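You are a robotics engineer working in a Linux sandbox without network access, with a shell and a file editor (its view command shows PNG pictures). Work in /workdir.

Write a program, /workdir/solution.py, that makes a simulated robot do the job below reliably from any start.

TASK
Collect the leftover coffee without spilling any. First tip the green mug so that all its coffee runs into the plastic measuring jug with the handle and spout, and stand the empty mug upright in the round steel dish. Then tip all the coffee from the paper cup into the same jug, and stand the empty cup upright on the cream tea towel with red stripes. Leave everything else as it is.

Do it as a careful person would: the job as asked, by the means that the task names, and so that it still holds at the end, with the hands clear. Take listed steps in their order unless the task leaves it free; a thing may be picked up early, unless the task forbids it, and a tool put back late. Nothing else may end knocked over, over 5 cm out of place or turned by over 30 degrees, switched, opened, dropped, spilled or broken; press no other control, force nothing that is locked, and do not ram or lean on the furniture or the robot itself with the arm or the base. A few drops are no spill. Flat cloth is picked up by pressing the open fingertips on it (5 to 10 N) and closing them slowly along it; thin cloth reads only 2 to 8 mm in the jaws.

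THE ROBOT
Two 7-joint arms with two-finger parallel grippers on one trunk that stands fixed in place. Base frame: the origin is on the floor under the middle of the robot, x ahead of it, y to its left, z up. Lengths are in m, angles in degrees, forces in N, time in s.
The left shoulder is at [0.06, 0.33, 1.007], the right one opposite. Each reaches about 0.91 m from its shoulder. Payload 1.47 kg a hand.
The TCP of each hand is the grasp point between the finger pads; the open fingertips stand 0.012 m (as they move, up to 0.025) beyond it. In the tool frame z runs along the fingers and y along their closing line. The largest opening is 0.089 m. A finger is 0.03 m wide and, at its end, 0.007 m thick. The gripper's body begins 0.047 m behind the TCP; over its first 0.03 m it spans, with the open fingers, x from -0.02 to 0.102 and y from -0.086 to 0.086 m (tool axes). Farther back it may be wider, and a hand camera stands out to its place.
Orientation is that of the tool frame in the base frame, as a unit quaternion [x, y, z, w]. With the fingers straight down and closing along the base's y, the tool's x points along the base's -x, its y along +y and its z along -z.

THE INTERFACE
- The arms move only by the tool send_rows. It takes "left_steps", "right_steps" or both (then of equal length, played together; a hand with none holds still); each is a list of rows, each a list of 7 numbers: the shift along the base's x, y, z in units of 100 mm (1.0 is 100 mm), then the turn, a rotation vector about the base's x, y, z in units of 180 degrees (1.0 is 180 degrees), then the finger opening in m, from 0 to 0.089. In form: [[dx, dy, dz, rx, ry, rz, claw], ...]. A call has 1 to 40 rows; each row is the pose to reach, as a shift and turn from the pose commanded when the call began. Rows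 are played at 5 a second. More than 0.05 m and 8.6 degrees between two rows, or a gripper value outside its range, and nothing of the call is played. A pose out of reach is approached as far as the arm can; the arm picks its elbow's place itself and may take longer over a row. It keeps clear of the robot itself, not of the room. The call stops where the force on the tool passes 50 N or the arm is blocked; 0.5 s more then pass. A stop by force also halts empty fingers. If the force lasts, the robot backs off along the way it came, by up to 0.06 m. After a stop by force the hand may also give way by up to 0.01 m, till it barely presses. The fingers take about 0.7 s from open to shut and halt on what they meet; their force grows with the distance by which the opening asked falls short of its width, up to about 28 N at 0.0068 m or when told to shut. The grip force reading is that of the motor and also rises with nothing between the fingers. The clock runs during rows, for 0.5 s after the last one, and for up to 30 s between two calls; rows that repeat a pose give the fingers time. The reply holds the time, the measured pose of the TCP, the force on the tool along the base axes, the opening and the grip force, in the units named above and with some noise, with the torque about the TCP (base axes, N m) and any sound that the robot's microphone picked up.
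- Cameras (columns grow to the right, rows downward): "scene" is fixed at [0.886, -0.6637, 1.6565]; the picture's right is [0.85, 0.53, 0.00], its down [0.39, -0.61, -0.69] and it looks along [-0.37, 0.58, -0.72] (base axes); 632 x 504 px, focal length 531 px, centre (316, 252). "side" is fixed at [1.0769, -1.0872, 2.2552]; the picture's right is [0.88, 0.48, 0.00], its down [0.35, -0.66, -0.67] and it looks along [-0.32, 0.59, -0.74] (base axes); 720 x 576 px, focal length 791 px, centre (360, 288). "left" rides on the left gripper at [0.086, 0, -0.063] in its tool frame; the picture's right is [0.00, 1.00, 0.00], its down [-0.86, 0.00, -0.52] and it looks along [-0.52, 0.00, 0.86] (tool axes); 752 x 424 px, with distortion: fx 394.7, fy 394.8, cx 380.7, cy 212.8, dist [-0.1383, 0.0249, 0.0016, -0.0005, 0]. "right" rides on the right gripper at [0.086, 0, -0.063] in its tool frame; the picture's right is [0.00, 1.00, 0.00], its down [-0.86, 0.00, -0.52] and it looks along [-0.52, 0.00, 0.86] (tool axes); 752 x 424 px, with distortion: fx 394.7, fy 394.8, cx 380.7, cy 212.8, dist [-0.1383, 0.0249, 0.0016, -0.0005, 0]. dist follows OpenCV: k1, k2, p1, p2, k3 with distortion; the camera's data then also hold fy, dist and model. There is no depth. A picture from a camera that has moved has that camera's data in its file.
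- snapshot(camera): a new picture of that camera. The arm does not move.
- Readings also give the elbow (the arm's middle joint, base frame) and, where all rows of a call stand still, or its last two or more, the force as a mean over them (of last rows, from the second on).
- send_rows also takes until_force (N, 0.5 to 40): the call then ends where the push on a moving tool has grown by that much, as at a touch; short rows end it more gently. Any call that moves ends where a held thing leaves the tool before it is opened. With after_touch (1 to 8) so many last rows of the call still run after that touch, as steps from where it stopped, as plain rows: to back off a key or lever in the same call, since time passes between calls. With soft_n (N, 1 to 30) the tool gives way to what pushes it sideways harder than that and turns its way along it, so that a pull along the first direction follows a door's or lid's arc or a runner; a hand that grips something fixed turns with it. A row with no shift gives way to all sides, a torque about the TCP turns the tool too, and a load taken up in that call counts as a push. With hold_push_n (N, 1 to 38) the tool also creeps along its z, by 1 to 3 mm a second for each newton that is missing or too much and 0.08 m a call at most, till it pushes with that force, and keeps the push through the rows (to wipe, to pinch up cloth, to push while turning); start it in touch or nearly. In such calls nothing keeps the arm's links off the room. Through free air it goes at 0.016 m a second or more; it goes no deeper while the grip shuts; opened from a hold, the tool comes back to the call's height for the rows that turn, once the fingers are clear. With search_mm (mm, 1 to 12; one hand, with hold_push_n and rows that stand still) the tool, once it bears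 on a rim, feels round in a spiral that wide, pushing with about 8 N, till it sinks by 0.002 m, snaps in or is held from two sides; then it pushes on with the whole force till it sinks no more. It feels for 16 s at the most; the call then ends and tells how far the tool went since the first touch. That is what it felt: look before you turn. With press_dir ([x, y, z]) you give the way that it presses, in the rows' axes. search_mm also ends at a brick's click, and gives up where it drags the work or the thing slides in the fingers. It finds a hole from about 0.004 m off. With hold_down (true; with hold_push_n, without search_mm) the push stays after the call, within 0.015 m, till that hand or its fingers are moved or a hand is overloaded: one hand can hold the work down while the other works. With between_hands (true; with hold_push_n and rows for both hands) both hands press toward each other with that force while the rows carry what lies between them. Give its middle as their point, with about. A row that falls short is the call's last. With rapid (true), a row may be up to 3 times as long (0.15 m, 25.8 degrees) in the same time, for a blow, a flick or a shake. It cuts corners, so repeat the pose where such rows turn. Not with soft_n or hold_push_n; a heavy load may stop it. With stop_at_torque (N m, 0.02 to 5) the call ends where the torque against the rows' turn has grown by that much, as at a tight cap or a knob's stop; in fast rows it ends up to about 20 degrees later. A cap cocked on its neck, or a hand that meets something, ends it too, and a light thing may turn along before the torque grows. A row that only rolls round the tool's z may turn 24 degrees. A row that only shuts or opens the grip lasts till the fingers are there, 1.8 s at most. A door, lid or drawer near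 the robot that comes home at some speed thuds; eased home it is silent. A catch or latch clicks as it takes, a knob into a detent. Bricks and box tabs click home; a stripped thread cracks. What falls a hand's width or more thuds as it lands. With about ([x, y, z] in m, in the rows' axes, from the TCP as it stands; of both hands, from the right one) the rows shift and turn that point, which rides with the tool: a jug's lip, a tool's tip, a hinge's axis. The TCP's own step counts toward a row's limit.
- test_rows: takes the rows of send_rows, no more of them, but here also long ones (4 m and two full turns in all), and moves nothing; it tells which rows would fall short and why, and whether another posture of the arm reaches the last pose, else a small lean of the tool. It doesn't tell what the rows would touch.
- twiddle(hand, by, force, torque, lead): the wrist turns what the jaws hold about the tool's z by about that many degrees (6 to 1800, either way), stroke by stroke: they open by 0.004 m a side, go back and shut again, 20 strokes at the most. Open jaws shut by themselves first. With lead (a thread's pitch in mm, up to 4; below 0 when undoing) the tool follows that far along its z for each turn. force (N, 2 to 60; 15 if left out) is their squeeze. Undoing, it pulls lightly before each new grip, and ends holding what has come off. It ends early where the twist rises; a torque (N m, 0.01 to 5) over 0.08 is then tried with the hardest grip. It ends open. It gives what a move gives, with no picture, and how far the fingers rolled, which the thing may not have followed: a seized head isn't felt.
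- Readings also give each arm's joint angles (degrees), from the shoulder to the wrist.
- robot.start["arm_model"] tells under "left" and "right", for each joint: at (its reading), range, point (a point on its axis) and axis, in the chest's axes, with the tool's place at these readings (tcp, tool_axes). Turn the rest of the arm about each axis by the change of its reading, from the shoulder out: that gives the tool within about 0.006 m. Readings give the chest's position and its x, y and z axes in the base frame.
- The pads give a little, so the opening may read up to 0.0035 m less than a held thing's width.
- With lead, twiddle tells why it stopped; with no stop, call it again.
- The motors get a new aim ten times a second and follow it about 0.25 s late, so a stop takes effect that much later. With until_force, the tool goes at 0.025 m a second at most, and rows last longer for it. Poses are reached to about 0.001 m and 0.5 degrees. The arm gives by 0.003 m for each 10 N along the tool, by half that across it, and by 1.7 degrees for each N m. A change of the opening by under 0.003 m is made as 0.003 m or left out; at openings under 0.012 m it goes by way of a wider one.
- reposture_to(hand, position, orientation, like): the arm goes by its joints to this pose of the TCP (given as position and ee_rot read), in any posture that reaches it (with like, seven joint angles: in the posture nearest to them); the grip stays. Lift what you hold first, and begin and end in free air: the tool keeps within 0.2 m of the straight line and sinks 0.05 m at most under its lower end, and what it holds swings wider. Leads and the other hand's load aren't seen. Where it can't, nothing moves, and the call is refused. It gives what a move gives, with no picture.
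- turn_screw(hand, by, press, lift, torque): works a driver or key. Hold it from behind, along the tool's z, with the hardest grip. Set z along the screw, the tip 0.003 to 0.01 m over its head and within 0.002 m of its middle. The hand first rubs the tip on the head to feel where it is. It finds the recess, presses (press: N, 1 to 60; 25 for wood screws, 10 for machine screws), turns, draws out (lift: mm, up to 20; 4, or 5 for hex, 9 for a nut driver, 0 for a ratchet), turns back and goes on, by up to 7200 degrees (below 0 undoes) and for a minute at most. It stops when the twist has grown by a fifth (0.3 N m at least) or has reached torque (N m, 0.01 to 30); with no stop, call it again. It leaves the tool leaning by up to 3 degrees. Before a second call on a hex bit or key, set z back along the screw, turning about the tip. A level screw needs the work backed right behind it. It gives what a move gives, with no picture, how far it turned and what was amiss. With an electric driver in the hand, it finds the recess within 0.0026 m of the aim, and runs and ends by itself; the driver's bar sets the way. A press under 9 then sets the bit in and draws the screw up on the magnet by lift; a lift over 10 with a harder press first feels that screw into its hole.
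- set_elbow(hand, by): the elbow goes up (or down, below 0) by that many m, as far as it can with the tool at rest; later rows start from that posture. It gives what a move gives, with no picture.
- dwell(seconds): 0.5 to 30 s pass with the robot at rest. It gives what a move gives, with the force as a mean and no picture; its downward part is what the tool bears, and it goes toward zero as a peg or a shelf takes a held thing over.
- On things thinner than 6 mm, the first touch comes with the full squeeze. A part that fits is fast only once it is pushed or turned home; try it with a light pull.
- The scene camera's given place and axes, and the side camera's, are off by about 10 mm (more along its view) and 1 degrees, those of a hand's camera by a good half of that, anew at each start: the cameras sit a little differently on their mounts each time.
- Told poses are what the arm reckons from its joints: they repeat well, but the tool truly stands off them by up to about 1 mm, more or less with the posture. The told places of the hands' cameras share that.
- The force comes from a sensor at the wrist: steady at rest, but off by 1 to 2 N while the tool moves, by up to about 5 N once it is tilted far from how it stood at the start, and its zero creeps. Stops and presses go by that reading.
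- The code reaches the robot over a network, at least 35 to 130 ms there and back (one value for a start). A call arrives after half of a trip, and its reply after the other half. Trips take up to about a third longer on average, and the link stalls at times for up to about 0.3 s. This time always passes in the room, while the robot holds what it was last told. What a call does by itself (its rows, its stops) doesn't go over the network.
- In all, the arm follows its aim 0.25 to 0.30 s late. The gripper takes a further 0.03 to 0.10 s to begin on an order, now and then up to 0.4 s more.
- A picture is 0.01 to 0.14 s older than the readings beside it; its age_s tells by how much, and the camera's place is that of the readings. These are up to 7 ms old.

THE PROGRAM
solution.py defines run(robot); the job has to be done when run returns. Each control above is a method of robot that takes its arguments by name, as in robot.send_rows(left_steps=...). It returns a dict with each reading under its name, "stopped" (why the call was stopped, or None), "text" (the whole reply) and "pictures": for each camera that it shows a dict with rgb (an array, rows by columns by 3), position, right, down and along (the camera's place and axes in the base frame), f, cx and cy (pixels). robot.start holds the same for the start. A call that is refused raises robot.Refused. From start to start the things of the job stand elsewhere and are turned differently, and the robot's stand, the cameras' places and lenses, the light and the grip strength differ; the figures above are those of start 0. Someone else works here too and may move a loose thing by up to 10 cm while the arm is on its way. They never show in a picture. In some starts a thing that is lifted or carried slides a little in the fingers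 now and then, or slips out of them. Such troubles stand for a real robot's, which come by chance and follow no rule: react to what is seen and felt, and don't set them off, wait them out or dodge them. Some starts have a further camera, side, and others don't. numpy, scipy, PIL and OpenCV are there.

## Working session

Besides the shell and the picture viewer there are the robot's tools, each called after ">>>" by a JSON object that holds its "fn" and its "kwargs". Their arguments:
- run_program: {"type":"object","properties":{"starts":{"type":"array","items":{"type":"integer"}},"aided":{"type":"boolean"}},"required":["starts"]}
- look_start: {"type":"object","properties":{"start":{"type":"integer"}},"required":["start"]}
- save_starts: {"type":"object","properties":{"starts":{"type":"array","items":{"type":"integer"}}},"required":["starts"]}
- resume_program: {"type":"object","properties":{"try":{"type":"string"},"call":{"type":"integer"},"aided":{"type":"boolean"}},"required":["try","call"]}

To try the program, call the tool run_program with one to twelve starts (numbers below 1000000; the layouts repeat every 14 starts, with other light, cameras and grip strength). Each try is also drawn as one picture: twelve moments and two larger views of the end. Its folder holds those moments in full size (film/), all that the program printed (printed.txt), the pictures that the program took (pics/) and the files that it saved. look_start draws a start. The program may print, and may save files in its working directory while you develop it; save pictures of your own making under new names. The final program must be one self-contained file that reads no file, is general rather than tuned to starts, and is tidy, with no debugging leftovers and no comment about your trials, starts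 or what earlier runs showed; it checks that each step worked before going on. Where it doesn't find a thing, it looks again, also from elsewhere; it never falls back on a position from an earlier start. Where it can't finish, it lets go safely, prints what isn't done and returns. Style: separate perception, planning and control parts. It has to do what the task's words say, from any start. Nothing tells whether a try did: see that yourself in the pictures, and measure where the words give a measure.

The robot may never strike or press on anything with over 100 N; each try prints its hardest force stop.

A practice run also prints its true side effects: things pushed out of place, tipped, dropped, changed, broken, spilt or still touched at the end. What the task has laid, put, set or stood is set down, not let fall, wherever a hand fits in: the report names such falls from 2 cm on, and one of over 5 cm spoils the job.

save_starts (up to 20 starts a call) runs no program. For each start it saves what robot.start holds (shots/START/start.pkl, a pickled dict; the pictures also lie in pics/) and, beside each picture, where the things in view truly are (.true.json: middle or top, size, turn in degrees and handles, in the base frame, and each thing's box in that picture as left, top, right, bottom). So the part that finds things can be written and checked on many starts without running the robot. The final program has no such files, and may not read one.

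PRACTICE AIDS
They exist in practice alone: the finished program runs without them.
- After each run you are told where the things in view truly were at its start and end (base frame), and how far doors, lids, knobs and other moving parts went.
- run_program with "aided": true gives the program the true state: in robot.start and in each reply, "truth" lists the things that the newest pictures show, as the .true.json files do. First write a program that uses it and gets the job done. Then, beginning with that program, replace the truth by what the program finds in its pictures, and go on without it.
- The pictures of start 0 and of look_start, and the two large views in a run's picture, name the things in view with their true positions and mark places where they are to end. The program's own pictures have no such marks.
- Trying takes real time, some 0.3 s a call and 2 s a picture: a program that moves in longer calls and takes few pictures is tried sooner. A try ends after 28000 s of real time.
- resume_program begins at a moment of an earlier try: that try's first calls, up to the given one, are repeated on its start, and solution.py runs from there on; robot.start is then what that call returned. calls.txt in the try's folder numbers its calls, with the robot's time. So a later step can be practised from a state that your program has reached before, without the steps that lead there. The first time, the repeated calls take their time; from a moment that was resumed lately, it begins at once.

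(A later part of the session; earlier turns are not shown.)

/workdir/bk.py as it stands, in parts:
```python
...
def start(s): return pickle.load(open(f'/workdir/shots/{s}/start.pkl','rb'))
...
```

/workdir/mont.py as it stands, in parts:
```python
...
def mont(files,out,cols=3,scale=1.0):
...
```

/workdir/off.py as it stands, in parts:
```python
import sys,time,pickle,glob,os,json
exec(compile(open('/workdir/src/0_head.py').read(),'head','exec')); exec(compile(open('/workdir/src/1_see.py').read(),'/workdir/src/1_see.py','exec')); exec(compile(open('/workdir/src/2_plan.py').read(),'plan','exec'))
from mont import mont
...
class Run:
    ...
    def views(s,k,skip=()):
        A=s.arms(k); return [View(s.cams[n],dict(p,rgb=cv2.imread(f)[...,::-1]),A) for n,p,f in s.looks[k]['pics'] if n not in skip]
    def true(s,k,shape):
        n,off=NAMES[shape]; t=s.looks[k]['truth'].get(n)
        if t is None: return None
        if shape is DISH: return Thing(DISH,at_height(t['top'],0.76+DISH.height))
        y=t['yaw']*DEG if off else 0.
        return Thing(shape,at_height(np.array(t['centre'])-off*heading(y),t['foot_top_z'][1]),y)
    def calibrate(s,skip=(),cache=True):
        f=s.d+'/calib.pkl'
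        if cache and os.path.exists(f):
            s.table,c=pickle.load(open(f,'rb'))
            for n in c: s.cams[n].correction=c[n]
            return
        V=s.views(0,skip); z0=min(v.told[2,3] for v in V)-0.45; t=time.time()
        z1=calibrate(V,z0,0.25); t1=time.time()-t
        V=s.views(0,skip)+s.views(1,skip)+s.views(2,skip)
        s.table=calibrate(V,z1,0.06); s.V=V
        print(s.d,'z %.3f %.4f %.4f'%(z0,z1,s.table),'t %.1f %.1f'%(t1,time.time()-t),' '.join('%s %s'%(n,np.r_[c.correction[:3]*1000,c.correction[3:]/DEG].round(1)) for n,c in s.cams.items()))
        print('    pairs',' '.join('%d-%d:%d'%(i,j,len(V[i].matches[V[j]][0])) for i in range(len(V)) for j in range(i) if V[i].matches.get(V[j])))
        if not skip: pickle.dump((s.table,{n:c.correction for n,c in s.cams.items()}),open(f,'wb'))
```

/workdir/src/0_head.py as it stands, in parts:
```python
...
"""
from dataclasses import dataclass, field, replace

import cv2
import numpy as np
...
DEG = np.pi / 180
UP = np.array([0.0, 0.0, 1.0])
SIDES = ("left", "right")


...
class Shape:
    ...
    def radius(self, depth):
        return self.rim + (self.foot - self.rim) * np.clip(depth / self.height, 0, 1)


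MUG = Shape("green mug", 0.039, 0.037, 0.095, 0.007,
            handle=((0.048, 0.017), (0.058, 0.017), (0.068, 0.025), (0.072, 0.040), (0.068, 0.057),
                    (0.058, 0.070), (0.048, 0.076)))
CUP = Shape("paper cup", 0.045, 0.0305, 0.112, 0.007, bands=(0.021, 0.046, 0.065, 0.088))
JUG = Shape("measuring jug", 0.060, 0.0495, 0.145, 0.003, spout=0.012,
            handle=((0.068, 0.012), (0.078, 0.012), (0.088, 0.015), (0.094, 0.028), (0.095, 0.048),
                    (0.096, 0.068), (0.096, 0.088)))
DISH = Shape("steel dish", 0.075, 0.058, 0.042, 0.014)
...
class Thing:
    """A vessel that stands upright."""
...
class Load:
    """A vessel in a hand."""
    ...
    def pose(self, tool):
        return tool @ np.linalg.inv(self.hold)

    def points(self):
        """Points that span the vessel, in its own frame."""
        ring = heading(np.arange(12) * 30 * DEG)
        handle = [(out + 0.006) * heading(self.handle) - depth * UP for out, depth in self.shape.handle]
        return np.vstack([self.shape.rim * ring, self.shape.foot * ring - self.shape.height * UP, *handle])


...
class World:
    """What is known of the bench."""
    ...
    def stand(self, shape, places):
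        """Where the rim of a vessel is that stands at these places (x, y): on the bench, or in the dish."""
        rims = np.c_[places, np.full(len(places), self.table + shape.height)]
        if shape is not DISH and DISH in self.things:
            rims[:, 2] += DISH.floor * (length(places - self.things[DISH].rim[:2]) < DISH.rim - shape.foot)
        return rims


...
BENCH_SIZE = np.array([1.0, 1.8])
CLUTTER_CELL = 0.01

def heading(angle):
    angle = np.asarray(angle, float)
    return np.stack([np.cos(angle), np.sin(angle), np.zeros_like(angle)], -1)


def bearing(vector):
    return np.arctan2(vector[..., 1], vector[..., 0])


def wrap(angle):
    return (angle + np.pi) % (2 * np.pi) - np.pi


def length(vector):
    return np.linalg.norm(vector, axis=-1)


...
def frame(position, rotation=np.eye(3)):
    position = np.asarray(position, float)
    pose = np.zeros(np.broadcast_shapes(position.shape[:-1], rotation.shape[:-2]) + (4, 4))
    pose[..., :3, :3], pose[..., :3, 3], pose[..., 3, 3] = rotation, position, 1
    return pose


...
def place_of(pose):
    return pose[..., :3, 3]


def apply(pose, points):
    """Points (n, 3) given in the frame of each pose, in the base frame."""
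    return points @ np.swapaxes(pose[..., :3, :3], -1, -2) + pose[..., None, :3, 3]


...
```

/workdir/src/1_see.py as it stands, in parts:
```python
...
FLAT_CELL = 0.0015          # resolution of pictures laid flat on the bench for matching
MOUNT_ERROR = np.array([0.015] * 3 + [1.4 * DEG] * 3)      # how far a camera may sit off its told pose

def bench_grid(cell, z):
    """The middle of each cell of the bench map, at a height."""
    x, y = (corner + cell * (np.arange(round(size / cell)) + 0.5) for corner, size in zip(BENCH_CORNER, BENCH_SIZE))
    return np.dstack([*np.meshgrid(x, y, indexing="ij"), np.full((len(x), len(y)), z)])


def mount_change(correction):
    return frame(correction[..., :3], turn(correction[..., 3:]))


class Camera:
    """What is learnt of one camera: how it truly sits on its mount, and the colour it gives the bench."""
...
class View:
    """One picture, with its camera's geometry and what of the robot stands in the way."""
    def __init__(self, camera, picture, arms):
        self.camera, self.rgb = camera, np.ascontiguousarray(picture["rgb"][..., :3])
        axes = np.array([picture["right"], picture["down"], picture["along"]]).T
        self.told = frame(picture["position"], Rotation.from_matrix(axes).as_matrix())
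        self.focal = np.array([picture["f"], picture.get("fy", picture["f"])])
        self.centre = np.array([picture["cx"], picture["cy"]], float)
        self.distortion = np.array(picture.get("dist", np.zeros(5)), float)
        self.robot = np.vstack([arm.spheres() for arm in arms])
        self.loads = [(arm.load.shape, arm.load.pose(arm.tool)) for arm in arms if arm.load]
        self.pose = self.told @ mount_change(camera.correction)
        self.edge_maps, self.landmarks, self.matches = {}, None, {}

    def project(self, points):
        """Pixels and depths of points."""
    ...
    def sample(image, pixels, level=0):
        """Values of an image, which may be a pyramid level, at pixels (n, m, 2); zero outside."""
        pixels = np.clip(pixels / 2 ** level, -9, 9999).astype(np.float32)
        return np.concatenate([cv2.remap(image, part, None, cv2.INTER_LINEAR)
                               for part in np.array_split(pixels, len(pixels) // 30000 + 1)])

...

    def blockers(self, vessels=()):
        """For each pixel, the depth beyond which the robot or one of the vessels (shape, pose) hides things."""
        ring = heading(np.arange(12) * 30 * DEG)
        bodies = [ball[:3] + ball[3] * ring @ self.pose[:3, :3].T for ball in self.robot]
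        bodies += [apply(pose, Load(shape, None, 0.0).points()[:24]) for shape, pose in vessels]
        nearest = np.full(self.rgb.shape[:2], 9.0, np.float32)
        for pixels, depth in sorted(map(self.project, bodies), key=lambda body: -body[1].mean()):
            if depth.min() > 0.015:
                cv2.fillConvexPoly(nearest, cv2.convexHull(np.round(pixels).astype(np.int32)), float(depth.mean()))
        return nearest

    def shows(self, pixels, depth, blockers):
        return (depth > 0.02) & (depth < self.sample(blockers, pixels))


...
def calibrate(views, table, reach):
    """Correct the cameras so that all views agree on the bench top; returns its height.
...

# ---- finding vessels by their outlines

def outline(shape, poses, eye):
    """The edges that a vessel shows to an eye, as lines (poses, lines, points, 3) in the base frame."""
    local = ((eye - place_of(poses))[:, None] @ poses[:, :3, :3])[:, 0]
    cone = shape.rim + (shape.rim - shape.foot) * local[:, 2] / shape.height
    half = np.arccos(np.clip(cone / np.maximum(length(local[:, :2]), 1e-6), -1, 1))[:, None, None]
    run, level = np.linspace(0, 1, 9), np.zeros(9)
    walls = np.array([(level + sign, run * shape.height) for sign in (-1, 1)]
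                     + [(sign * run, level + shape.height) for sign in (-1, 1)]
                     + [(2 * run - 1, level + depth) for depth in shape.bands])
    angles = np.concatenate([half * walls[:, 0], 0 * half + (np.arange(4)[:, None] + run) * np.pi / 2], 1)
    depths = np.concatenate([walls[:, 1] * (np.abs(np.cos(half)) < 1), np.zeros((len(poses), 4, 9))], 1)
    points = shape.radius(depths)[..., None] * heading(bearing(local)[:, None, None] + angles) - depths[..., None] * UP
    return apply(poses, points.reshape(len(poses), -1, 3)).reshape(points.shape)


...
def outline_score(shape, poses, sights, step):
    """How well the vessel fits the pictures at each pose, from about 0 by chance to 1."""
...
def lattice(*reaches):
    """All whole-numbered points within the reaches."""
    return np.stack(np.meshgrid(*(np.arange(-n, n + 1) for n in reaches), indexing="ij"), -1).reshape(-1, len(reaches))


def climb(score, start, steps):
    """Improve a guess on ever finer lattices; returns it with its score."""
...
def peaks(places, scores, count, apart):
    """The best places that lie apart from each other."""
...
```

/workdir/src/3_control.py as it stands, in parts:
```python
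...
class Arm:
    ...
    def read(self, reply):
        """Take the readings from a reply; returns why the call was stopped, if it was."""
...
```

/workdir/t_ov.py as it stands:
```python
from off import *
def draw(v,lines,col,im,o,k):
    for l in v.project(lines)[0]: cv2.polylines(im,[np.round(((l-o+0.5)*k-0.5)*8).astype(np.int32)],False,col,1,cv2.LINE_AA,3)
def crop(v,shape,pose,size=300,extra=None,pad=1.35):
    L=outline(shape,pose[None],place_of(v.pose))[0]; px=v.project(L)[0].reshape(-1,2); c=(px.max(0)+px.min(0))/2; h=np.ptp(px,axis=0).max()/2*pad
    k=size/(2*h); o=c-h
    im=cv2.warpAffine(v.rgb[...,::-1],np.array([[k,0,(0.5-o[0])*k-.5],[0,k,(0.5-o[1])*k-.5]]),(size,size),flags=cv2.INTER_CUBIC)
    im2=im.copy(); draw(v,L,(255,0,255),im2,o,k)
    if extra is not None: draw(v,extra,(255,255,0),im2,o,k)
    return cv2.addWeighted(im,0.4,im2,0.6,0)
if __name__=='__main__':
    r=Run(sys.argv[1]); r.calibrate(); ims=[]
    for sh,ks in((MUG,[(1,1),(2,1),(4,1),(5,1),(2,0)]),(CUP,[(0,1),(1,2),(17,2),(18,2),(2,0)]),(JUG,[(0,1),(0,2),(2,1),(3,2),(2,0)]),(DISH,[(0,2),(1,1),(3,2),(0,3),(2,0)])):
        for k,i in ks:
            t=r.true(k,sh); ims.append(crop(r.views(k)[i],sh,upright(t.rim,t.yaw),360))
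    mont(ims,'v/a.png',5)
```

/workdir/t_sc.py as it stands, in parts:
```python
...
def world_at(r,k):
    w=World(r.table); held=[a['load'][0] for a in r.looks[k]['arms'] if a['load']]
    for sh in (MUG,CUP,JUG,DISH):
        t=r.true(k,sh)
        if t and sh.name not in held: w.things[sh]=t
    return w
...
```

View /workdir/v/a.png

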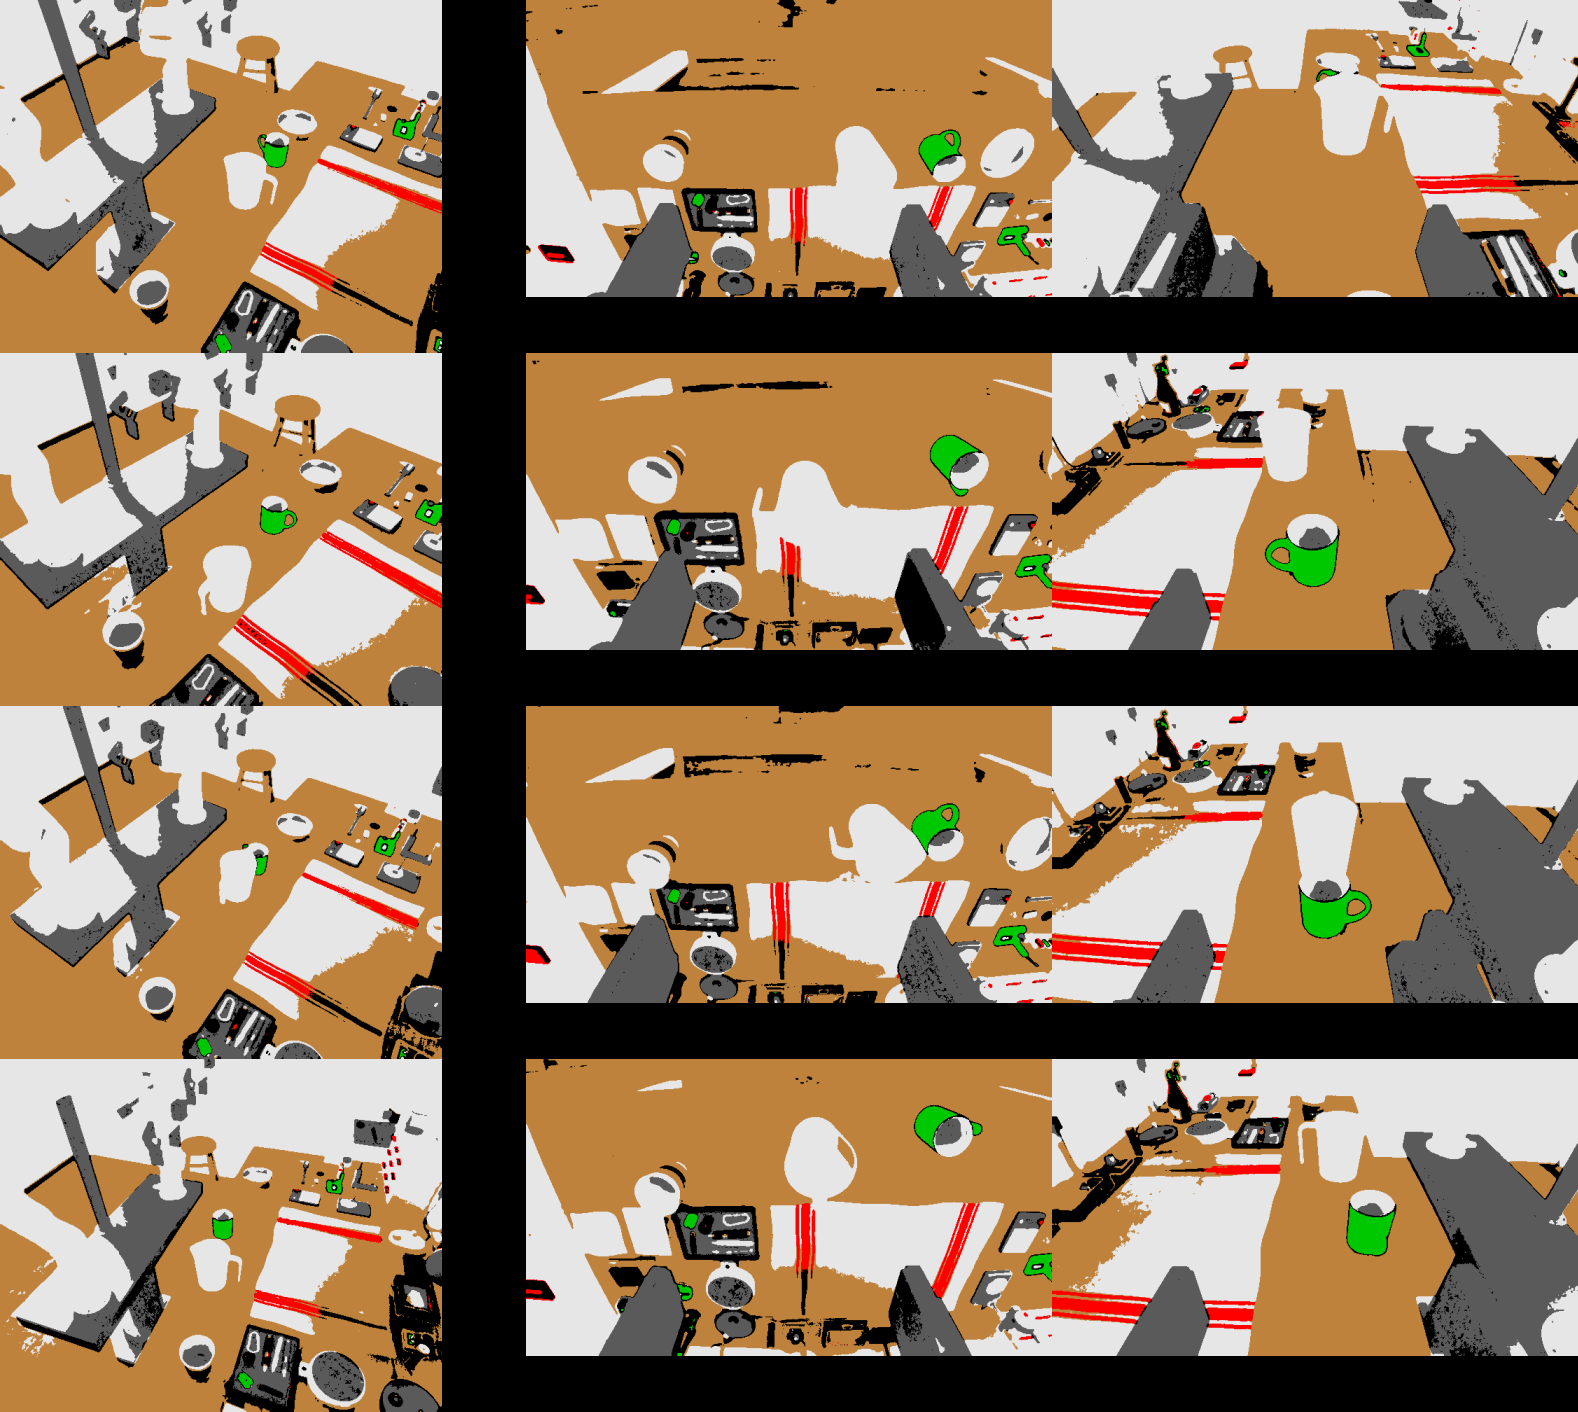

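```bash
cd /workdir; python3 - <<'E'
import re
s=open('src/1_see.py').read()
s=s.replace('''        self.loads = [(arm.load.shape, arm.load.pose(arm.tool)) for arm in arms if arm.load]
        self.pose = self.told @ mount_change(camera.correction)
        self.edge_maps, self.landmarks, self.matches = {}, None, {}
''','''        self.loads = {arm.load.shape: arm.load.pose(arm.tool) for arm in arms if arm.load}
        self.pose = self.told @ mount_change(camera.correction)
        self.edge_maps, self.landmarks, self.matches = {}, None, {}
''')
s=s.replace('''    def blockers(self, vessels=()):
        """For each pixel, the depth beyond which the robot or one of the vessels (shape, pose) hides things."""
        ring = heading(np.arange(12) * 30 * DEG)
        bodies = [ball[:3] + ball[3] * ring @ self.pose[:3, :3].T for ball in self.robot]
        bodies += [apply(pose, Load(shape, None, 0.0).points()[:24]) for shape, pose in vessels]
        nearest = np.full(self.rgb.shape[:2], 9.0, np.float32)
        for pixels, depth in sorted(map(self.project, bodies), key=lambda body: -body[1].mean()):
            if depth.min() > 0.015:
                cv2.fillConvexPoly(nearest, cv2.convexHull(np.round(pixels).astype(np.int32)), float(depth.mean()))
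        return nearest

    def shows(self, pixels, depth, blockers):
        return (depth > 0.02) & (depth < self.sample(blockers, pixels))
''','''    @cached_property
    def tints(self):
        """Red over green, green over blue, and brightness, as logarithms."""
        red, green, blue = cv2.split(np.log(cv2.GaussianBlur(self.rgb, (0, 0), 1).astype(np.float32) + 8))
        return np.dstack([red - green, green - blue, green])

    @cached_property
    def colours(self):
        """Masks of the colours that matter, judged against the bench's wood."""
        red, yellow, light = cv2.split(self.tints - self.camera.wood)
        plain = np.abs(red - yellow) < 0.2
        masks = {"green": (red < -0.3) & (yellow > 0.1),
                 "red": (red - yellow > 0.14) & (red < 0.6) & (light > -0.9),
                 "grey": plain & (red + yellow < -0.12),
                 "pale": plain & (red + yellow < -0.12) & (light > -0.7),
                 "wood": plain & (red + yellow >= -0.12) & (red + yellow < 0.5) & (light > -0.7)}
        return {name: mask.astype(np.float32) for name, mask in masks.items()}

    def cover(self, bodies):
        """For each pixel, the depth of the nearest of the convex bodies, each given by points."""
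        nearest = np.full(self.rgb.shape[:2], 9.0, np.float32)
        for pixels, depth in sorted(map(self.project, bodies), key=lambda body: -body[1].mean()):
            if depth.min() > 0.015:
                cv2.fillConvexPoly(nearest, cv2.convexHull(np.round(pixels).astype(np.int32)), float(depth.mean()))
        return nearest

    def blockers(self, things=(), but=None):
        """For each pixel, the depth beyond which the robot, its loads or the things hide the rest."""
        vessels = {thing.shape: frame(thing.rim) for thing in things} | self.loads
        return self.cover([ball[:3] + ball[3] * RING @ self.pose[:3, :3].T for ball in self.robot]
                          + [apply(pose, shape.hull()) for shape, pose in vessels.items() if shape is not but])

    def shows(self, pixels, depth, blockers):
        return (depth > 0.02) & (depth < self.sample(blockers, pixels))

    def colour_at(self, points, colour, blockers):
        """Whether points (n, m, 3) are seen to have the colour, and whether they are seen at all."""
        pixels, depth = self.project(points)
        shown = self.shows(pixels, depth, blockers)
        return np.array([self.sample(self.colours[colour], pixels) * shown, shown])


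class Eyes:
    """Takes pictures, and keeps what is learnt of the cameras."""

    def __init__(self, robot):
        self.robot = robot
        self.cameras = {name: Camera(name) for name in robot.start["pictures"]}

    def first_look(self, arms):
        return [View(self.cameras[name], picture, arms) for name, picture in self.robot.start["pictures"].items()]

    def look(self, arms, names):
        return [View(self.cameras[name], self.robot.snapshot(camera=name)["pictures"][name], arms)
                for name in names if name in self.cameras]
''')
s=s.replace('''# ---- finding vessels by their outlines
''','''def learn_wood(views, table):
    """Note the colour that each camera gives the bench, which is mostly bare."""
    for view in views:
        pixels, depth = view.project(bench_grid(MAP_CELL, table))
        view.camera.wood = np.median(view.sample(view.tints, pixels)[view.shows(pixels, depth, view.blockers())], 0)


# ---- finding vessels by their outlines
''')
s=s.replace('''    angles = np.concatenate([half * walls[:, 0], 0 * half + (np.arange(4)[:, None] + run) * np.pi / 2], 1)
    depths = np.concatenate([walls[:, 1] * (np.abs(np.cos(half)) < 1), np.zeros((len(poses), 4, 9))], 1)
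    points = shape.radius(depths)[..., None] * heading(bearing(local)[:, None, None] + angles) - depths[..., None] * UP
''','''    angles = np.concatenate([half * walls[:, 0], 0 * half + (np.arange(4)[:, None] + run) * np.pi / 2], 1)
    depths = np.concatenate([walls[:, 1] * (np.abs(np.cos(half)) < 1), np.zeros((len(poses), 4, 9))], 1)
    points = shape.radius(depths)[..., None] * heading(bearing(local)[:, None, None] + angles) - depths[..., None] * UP
''')
s+='''
def colour_share(shape, rims, sights):
    """How much of a vessel standing at each place would have its colour: a green wall, or a grey inside."""
    found = np.zeros((2, len(rims)))
    for view, blockers in sights:
        if shape is MUG:
            toward = place_of(view.pose) - rims
            wall = shape.rim * heading(bearing(toward)[:, None] + [-0.6, 0, 0.6]) - shape.height / 2 * UP
            found += view.colour_at(rims[:, None] + wall, "green", blockers).sum(2) * length(toward[:, :2]) / length(toward)
        else:
            found += view.colour_at(rims[:, None] + 0.6 * shape.rim * RING[::3], "grey", blockers).sum(2)
    return found[0] / (found[1] + 0.5)


def handle_direction(thing, sights):
    """Where the handle points: where its colour shows beside the body. In doubt it has stayed."""
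    yaws = np.arange(-180, 180, 3) * DEG
    out, depth = np.transpose(thing.shape.handle)
    handles = thing.rim + out[:, None] * heading(yaws)[:, None] - depth[:, None] * UP
    score = 0.5 * np.cos(yaws - thing.yaw) ** 31
    for view, blockers in sights:
        beside = view.cover([thing.rim + thing.shape.hull() * [1.08, 1.08, 1]]) > 8
        coloured, shown = view.colour_at(handles, "green" if thing.shape is MUG else "pale", blockers * beside)
        score += (2 * coloured - shown).sum(1)
    return yaws[sum(np.roll(score, k) for k in range(-2, 3)).argmax()]


def locate(shape, views, world, anywhere=False):
    """The vessel where it stands now, or None. It is sought near its last place, or else anywhere."""
    last = world.things.get(shape)
    others = [thing for thing in world.things.values() if thing is not last]
    sights = [(view, view.blockers([o for o in others if o.shape is not DISH], shape)) for view in views]
    if last and not anywhere:
        places = last.rim[:2] + SEARCH_STEP * lattice(26, 26)
    else:
        places = bench_grid(SEARCH_STEP, 0)[..., :2].reshape(-1, 2)
        places = places[places[:, 0] < FARTHEST]
    for other in others:
        if {shape, other.shape} != {MUG, DISH}:
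            places = places[length(places - other.rim[:2]) > shape.foot + other.shape.foot]
    places = places[colour_share(shape, world.stand(shape, places), sights) > 0.55]
    if not len(places):
        return None

    def score(places, step):
        stays = 0.06 * (length(places - last.rim[:2]) < 0.008) if last else 0
        return outline_score(shape, frame(world.stand(shape, places)), sights, step) + stays

    starts = peaks(places, score(places, SEARCH_STEP), 5, 0.02)
    place, fit = max((climb(score, start, (0.002, 0.0007)) for start in starts), key=lambda found: found[1])
    LOG.append(fit)
    if fit < LEAST_FIT:
        return None
    thing = Thing(shape, world.stand(shape, place[None])[0], last.yaw if last else 0.0)
    return replace(thing, yaw=handle_direction(thing, sights)) if shape.handle else thing
'''
s=s.replace('''MOUNT_ERROR =''','''SEARCH_STEP = 0.005
FARTHEST = 1.0              # vessels are sought up to this x, which is as far as the arms reach
LEAST_FIT = 0.42
LOG = []
MOUNT_ERROR =''')
open('src/1_see.py','w').write(s)
h=open('src/0_head.py').read()
h=h.replace('from dataclasses import dataclass, field, replace\n','from dataclasses import dataclass, field, replace\nfrom functools import cached_property\n')
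h=h.replace('SIDES = ("left", "right")\n','RING = np.array([(np.cos(a), np.sin(a), 0) for a in np.arange(12) * 30 * DEG])\nSIDES = ("left", "right")\n')
h=h.replace('''np.clip(depth / self.height, 0, 1)
''','''np.clip(depth / self.height, 0, 1)

    def hull(self):
        """Points on the rim and the foot."""
        return np.vstack([self.rim * RING, self.foot * RING - self.height * UP])
''')
h=h.replace('''        ring = heading(np.arange(12) * 30 * DEG)
        handle = [(out + 0.006) * heading(self.handle) - depth * UP for out, depth in self.shape.handle]
        return np.vstack([self.shape.rim * ring, self.shape.foot * ring - self.shape.height * UP, *handle])
''','''        handle = [(out + 0.006) * heading(self.handle) - depth * UP for out, depth in self.shape.handle]
        return np.vstack([self.shape.hull(), *handle])
''')
h=h.replace('CLUTTER_CELL','MAP_CELL')
open('src/0_head.py','w').write(h)
p=open('src/2_plan.py').read().replace('CLUTTER_CELL','MAP_CELL'); open('src/2_plan.py','w').write(p)
o=open('off.py').read()
o=o.replace("for n in c: s.cams[n].correction=c[n]\n            return","for n in c: s.cams[n].correction=c[n]\n            learn_wood(s.views(0),s.table); return")
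o=o.replace("s.table=calibrate(V,z1,0.06); s.V=V","s.table=calibrate(V,z1,0.06); s.V=V; learn_wood(s.views(0),s.table)")
open('off.py','w').write(o)
E
cat > t_loc.py <<'E'
from t_sc import *
def err(t,g):
    if t is None: return '   NONE     '
    return 'e%4.1f'%(length((t.rim-g.rim)[:2])*1000)+(' y%4d'%(wrap(t.yaw-g.yaw)/DEG) if t.shape.handle else '')
for d in sys.argv[1:]:
    r=Run(d); r.calibrate(); 
    for ks,skip in(((0,1,2),()),((0,1,2),('side',)),((0,),('side',))):
        V=[v for k in ks for v in r.views(k,skip)]; w=World(r.table); out=[]; t0=time.time()
        for sh in (MUG,JUG,CUP,DISH):
            t=locate(sh,V,w); out.append('%s %.2f %s'%(sh.name[-3:],LOG[-1],err(t,r.true(0,sh))))
            if t: w.things[sh]=t
        print(d[-7:],len(V),' | '.join(out),'%.1fs'%(time.time()-t0))
E
python3 t_loc.py runs/005_start0 runs/006_*
```

```text
_start0 12 mug 0.77 e 0.8 y  -2 | jug 0.66 e 2.0 y   0 | cup 0.79 e 1.2 | ish 0.68 e 1.2 11.3s
_start0 9 mug 0.73 e 1.1 y   0 | jug 0.65 e 1.3 y   0 | cup 0.78 e 1.2 | ish 0.67 e 1.2 10.1s
_start0 3 mug 0.75 e 1.1 y  -2 | jug 0.59 e 1.6 y   4 | cup 0.75 e 1.2 | ish 0.64 e 0.7 2.6s
_start1 10 mug 0.84 e 2.1 y   0 | jug 0.66 e 1.8 y  -2 | cup 0.79 e 0.9 | ish 0.67 e 2.5 11.4s
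_start1 9 mug 0.84 e 2.1 y   0 | jug 0.65 e 1.8 y  -2 | cup 0.79 e 0.9 | ish 0.67 e 2.5 11.2s
_start1 3 mug 0.80 e 2.7 y   2 | jug 0.58 e 1.8 y  -2 | cup 0.75 e 0.9 | ish 0.63 e 1.9 2.6s
_start2 10 mug 0.78 e 2.2 y   0 | jug 0.69 e 0.2 y   0 | cup 0.74 e 1.5 | ish 0.68 e 1.3 11.2s
_start2 9 mug 0.78 e 2.2 y   0 | jug 0.69 e 0.2 y   0 | cup 0.72 e 1.5 | ish 0.69 e 1.3 10.5s
_start2 3 mug 0.76 e 2.1 y   0 | jug 0.62 e 0.2 y   0 | cup 0.73 e 2.2 | ish 0.68 e 2.6 2.5s
_start4 10 mug 0.77 e 1.7 y   0 | jug 0.62 e 2.5 y   0 | cup 0.79 e 2.0 | ish 0.67 e 1.5 10.7s
_start4 9 mug 0.76 e 1.7 y   0 | jug 0.61 e 2.5 y   0 | cup 0.79 e 2.0 | ish 0.68 e 0.5 9.7s
_start4 3 mug 0.80 e 1.7 y   0 | jug 0.56 e 1.9 y   0 | cup 0.76 e 2.6 | ish 0.65 e 0.5 2.0s
_start5 10 mug 0.55 e 2.9 y   2 | jug 0.67 e 1.5 y   0 | cup 0.77 e 1.3 | ish 0.69 e 0.8 10.8s
_start5 9 mug 0.55 e 2.9 y   2 | jug 0.66 e 1.5 y   0 | cup 0.75 e 1.3 | ish 0.68 e 0.8 9.8s
_start5 3 mug 0.65 e 2.2 y  -1 | jug 0.60 e 1.7 y   0 | cup 0.71 e 1.9 | ish 0.66 e 2.1 2.4s
_start6 10 mug 0.84 e 1.7 y  -1 | jug 0.67 e 1.5 y  -1 | cup 0.80 e 2.2 | ish 0.68 e 1.2 10.9s
_start6 9 mug 0.83 e 1.7 y  -1 | jug 0.67 e 1.5 y  -1 | cup 0.79 e 2.2 | ish 0.69 e 0.7 9.8s
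_start6 3 mug 0.77 e 1.7 y  -1 | jug 0.60 e 1.2 y  -1 | cup 0.77 e 2.2 | ish 0.62 e 2.0 2.3s
_start7 10 mug 0.82 e 2.7 y  -2 | jug 0.70 e 2.1 y   0 | cup 0.77 e 3.6 | ish 0.66 e 0.5 11.0s
_start7 9 mug 0.83 e 2.7 y  -2 | jug 0.70 e 2.2 y   0 | cup 0.76 e 3.1 | ish 0.66 e 0.9 9.7s
_start7 3 mug 0.81 e 2.6 y   0 | jug 0.64 e 2.4 y   0 | cup 0.73 e 3.8 | ish 0.61 e 1.9 2.5s
```

```bash
cd /workdir; cat > t_trk.py <<'E'
from t_sc import *
rng=np.random.default_rng(0)
for d in sys.argv[1:]:
    r=Run(d); r.calibrate(); print(d); rows={sh:[] for sh in (MUG,JUG,CUP,DISH)}; t0=time.time()
    for k in range(3,len(r.looks)):
        V=r.views(k,('side',)); w=world_at(r,k)
        for sh in rows:
            if sh not in w.things: rows[sh].append('-'); continue
            g=w.things[sh]; LOG.append(0); t=locate(sh,V,w); f=LOG[-1]
            a=rng.uniform(0,6.3); w.things[sh]=Thing(sh,g.rim+rng.uniform(.015,.1)*heading(a),g.yaw+rng.uniform(-1,1)); t2=locate(sh,V,w); w.things[sh]=g
            e=lambda t:'X' if t is None else '%.0f'%(length((t.rim-g.rim)[:2])*1000)+('y%d'%(wrap(t.yaw-g.yaw)/DEG) if sh.handle and abs(wrap(t.yaw-g.yaw))>8*DEG else '')
            rows[sh].append('%d:%s%s'%(f*100,e(t),'' if t2 and t and length(t2.rim-t.rim)<.003 and abs(wrap(t.yaw-t2.yaw))<.15 or t is None and t2 is None else '('+e(t2)+')'))
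    for sh in rows: print('  ',sh.name[-3:],' '.join(rows[sh]))
    print('   %.0f s'%(time.time()-t0))
E
(python3 t_trk.py runs/005_start0 runs/006_start{1,2,4} > /tmp/a.txt &  python3 t_trk.py runs/006_start{5,6,7} > /tmp/b.txt; wait); cat /tmp/a.txt /tmp/b.txt
```

```text
runs/005_start0
   mug 84:0 85:0 78:2y-47 - - - - - - - - - 80:2 68:2y-38 64:1y-20(1y-41) 64:1y-20 68:2y-36(2y108) 73:1 68:1y-23(1y-38) 64:1y-20(2y108) 64:1y-20(1y-36) 72:1 72:1 70:1y-23 64:2y-27(1y108) 73:1y-23(1y-50)
   jug 66:1 66:2 65:2 67:1 63:1 63:1 66:1 66:3 63:1 63:1 64:3 63:3 64:3 67:2 66:2 66:2 65:2 65:2 68:1 65:1 58:2 65:2 65:2 61:2 62:2 59:2
   cup 67:2 67:2(2) 67:2(6) 67:2(2) 67:2(2) 67:2(2) 67:2(2) 67:2(2) 67:2(2) 67:2(2) 67:2(2) 67:2(2) 67:2(2) 79:1(1) 80:1(1) 76:1 - - - - - - - - - 74:1
   ish 63:1(0) 57:1(1) 49:1(1) 63:6(6) 52:8(8) 56:7(7) 57:8(9) 58:1(2) 52:7(8) 53:8(8) 63:4(4) 63:1(1) 67:1(1) 46:6(X) 24:X(3) 24:X(4) 46:6(X) 53:1(2) 24:X 24:X(8) 38:X(3) 52:1(1) 52:1(4) 61:2(5) 25:X(6) 61:5(8)
   12 s
runs/006_start1
   mug 84:1 83:2 73:2(2y42) - - - - - - - - - 78:2 52:3(5y22) 64:4(3y49) 64:4(3y9) 52:3(5) 67:6(6y27) 69:4(4y18) 61:5(5y18) 65:3 69:6 68:6 74:3(2y13) 54:4(3y54) 74:4
   jug 68:1y78 66:1y54 65:2y54 67:2y54 68:1y54 71:1y45 64:2y81 64:1y88 67:1 67:1(1y52) 64:1y54 63:1y54 64:1y54 68:1y78 68:1 68:2 67:1 68:1 67:1 67:2 66:1 66:1 65:1 61:2y124 64:1 62:1
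   cup 62:2(9) 62:2(9) 62:1(2) 64:1(1) 70:1(1) 62:1(6) 63:1(1) 62:1(9) 69:1(1) 69:2(1) 62:1 62:1(9) 62:1(9) 81:1(1) 75:1(1) 72:1(1) - - - - - - - - - 65:2(2)
   ish 64:1(1) 54:5(6) 42:4(X) 58:6(6) 61:2(2) 57:6 54:7(6) 57:5(5) 61:4(1) 61:4(4) 65:2(2) 66:2(1) 45:5(7) 39:X(17) 31:X 31:X 49:11(11) 31:X 25:X(6) 28:X 31:X 30:X 30:X 32:X 31:X 28:X
   13 s
runs/006_start2
   mug 84:1 84:2 78:2 - - - - - - - - - 75:2 62:6(5y-35) 65:5(5y-20) 66:4 59:4 73:4 66:4(5y-56) 66:4(5y-20) 66:5(5y-44) 74:5 75:5 72:1 62:5(4y-20) 71:1
   jug 68:2 71:1 71:1 66:1 69:1 71:2 63:2 66:1 70:1 70:2 69:1 69:1 69:1 70:1 69:1 68:1 66:1 61:1 60:1 58:1 59:1 62:1 62:1 62:1 62:2 64:1
   cup 34:X 33:X 33:X 33:X 31:X 35:X 33:X 35:X 31:X 31:X 34:X 33:X 33:X 77:1(1) 71:1(1) 57:3(4) - - - - - - - - - 63:1(1)
   ish 64:4(3) 53:2(2) 50:3(3) 62:4(4) 44:8(X) 50:4(7) 55:7(7) 59:7(7) 40:X 42:7(X) 64:3(3) 60:5(5) 65:0(0) 46:10(12) 34:X 31:X(9) 46:10 54:5(2) 32:X 35:X 33:X(6) 55:5(8) 54:5(3) 47:5(4) 33:X 46:6(6)
   13 s
runs/006_start4
   mug 83:1 81:1 32:X - - - - - - - - - 76:1 61:3 68:1 68:1 62:3 73:2 68:1 68:1 68:1 72:2 72:1 66:2 64:1 70:1
   jug 62:2 59:3 59:2 61:2 59:1 62:1 64:1 60:2y-18 58:1 58:2 58:3 59:3 58:3 63:3 60:3 59:3 61:3 60:4 60:3 59:2 58:3 60:3 60:3 61:4 60:3 58:3
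   cup 73:3(3) 73:3(3) 73:3(3) 73:3(3) 72:3(3) 73:3(3) 73:3(3) 73:3(3) 73:3(3) 73:3(3) 73:3 73:3(3) 73:3(3) 81:3(3) 80:1(1) 78:2(2) - - - - - - - - - 68:2
   ish 55:2(2) 52:6(5) 52:5(5) 61:2 59:2(2) 59:1(2) 60:2(2) 64:2(2) 58:1(2) 58:1(2) 62:2(1) 59:2 71:0(0) 44:14(3) 38:X 38:X(4) 44:13(X) 62:3(X) 37:X(4) 38:X 38:X 62:0(5) 59:2(3) 41:X 63:1(5) 41:X(4)
   11 s
runs/006_start5
   mug 76:1 77:2(X) 74:0 75:1 65:1 75:1 77:1 70:1 76:1 78:1 77:1 52:2 - - - - - - - - - 75:2 64:2 62:2 62:2 62:2 70:1 63:2 63:2 62:1 69:1 69:1(2y-90) 68:5 56:6y-9 68:5
   jug 70:1 69:1y-176 69:1y-176 70:1 68:1y-176 69:1y-176 70:1 69:1y-176 70:1y-180 68:1 65:1 66:1 67:0 66:1 68:1 67:1 52:3y176 67:1 67:1 64:1y-173 64:1y-173 64:1y-173 69:1 67:1 68:1 66:0 67:1(1y-173) 67:1 62:2 64:1(0) 68:1y-173 68:1y-173 68:1y-173 69:1 66:1y-171
   cup 66:0 66:0(0) 66:0(0) 66:0(0) 66:0 66:0(0) 66:0(0) 66:0(0) 66:0(0) 67:0(0) 66:0(0) 66:0 66:0(0) 66:0(0) 66:0(0) 66:0(0) 66:0(0) 66:0(0) 66:0(0) 66:0(0) 66:0(0) 66:0(0) 78:0(1) 80:0(0) 73:1(1) - - - - - - - - - 73:1
   ish 61:4(4) 58:8(7) 62:4(4) 61:4(4) 57:7(9) 60:4(4) 62:4(4) 57:8(8) 61:2(3) 61:3(2) 44:8(X) 35:X 56:5(5) 48:2 57:1(1) 53:7(7) 54:4 51:1(2) 52:1(2) 62:2(2) 60:2(2) 65:1(1) 50:3(3) 48:3(3) 49:3(3) 50:1(1) 51:2(2) 48:5(X) 48:5(X) 48:3(X) 50:3(3) 49:3(1) 28:X 37:X 55:0(2)
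   16 s
runs/006_start6
   mug 88:2 88:1 83:2(2) - - - - - - - - - 76:1 60:1y-25(1y124) 68:3 68:2 59:2 69:2 68:2(3y-10) 67:2 68:3(3y-55) 68:2 68:2 71:4 63:2 71:4
   jug 69:2 68:2 68:2 70:2 68:2 67:1 67:2 69:2y-130 68:2 68:2 67:2 67:2 67:2 69:1 70:1 71:1 68:1 68:1 70:1 67:1 64:1 67:1 67:1 65:2 66:1 63:2
   cup 72:2(2) 72:2(2) 73:2 73:2(3) 75:2(2) 73:2 72:2(3) 72:2(3) 75:2(2) 75:2(2) 72:2(2) 72:2(2) 73:2(2) 82:1(2) 78:2(2) 72:1(1) - - - - - - - - - 69:1(1)
   ish 65:2(2) 62:3(2) 55:4(7) 67:1(1) 63:1(1) 57:2(2) 59:1(1) 65:2 62:2 62:2(2) 68:1(1) 67:1 58:5(4) 30:X 24:X 26:X 28:X 27:X 24:X 23:X(6) 22:X 26:X 30:X 22:X 62:5(4) 59:5(X)
   12 s
runs/006_start7
   mug 84:2 83:3 82:2 - - - - - - - - - 75:3 53:6 67:7(7y122) 67:7(6y-38) 55:5(6y-14) 64:7(8y122) 67:7 67:7 67:7(7y-41) 65:7(8y-56) 66:7(7y122) 74:8 59:5(5y-36) 74:7(8y-29)
   jug 71:1 69:2 69:2 68:2 64:2 68:1 68:2 66:2 63:2 64:2 66:2 66:2 66:2 68:1 66:1 68:1 67:1 62:1 66:2 68:1 62:1 61:1 61:1 65:1 65:1 69:1
   cup 70:2(2) 70:2(3) 70:2(2) 70:2(3) 74:3(3) 70:2 70:2 70:2(2) 73:2(2) 73:2(3) 70:2 70:2(2) 70:2(3) 78:2(2) 78:1(2) 62:2(2) - - - - - - - - - 65:2
   ish 59:1(0) 47:3(3) 50:2(1) 58:1(1) 43:6(X) 52:3(3) 54:3(3) 61:2 43:2(X) 43:2(X) 62:2 60:2(3) 66:2(3) 27:X 53:1(X) 53:1(X) 59:1(0) 61:1(1) 53:1(2) 53:1(X) 53:1(X) 59:1(2) 59:1(2) 31:X 22:X 26:X
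   13 s
```

```bash
cd /workdir; cat > t_x.py <<'E'
from t_ov import *
ims=[]
for d,ks in (('006_start1',(5,14,15,16)),('006_start6',(15,16)),('006_start2',(7,15))):
    r=Run('runs/'+d); r.calibrate()
    for k in ks:
        for v in r.views(k):
            t=r.true(k,DISH); px,z=v.project(t.rim[None])
            if z[0]<0.03 or abs(px[0,0]-v.centre[0])>400 or abs(px[0,1]-v.centre[1])>300: ims.append(np.zeros((260,260,3),np.uint8)); continue
            ims.append(crop(v,DISH,frame(t.rim),260,extra=(t.rim+.057*heading(np.linspace(0,6.28,30))-.029*UP)[None]))
mont(ims,'v/a.png',6)
E
python3 t_x.py
```

```text
(no output)
```

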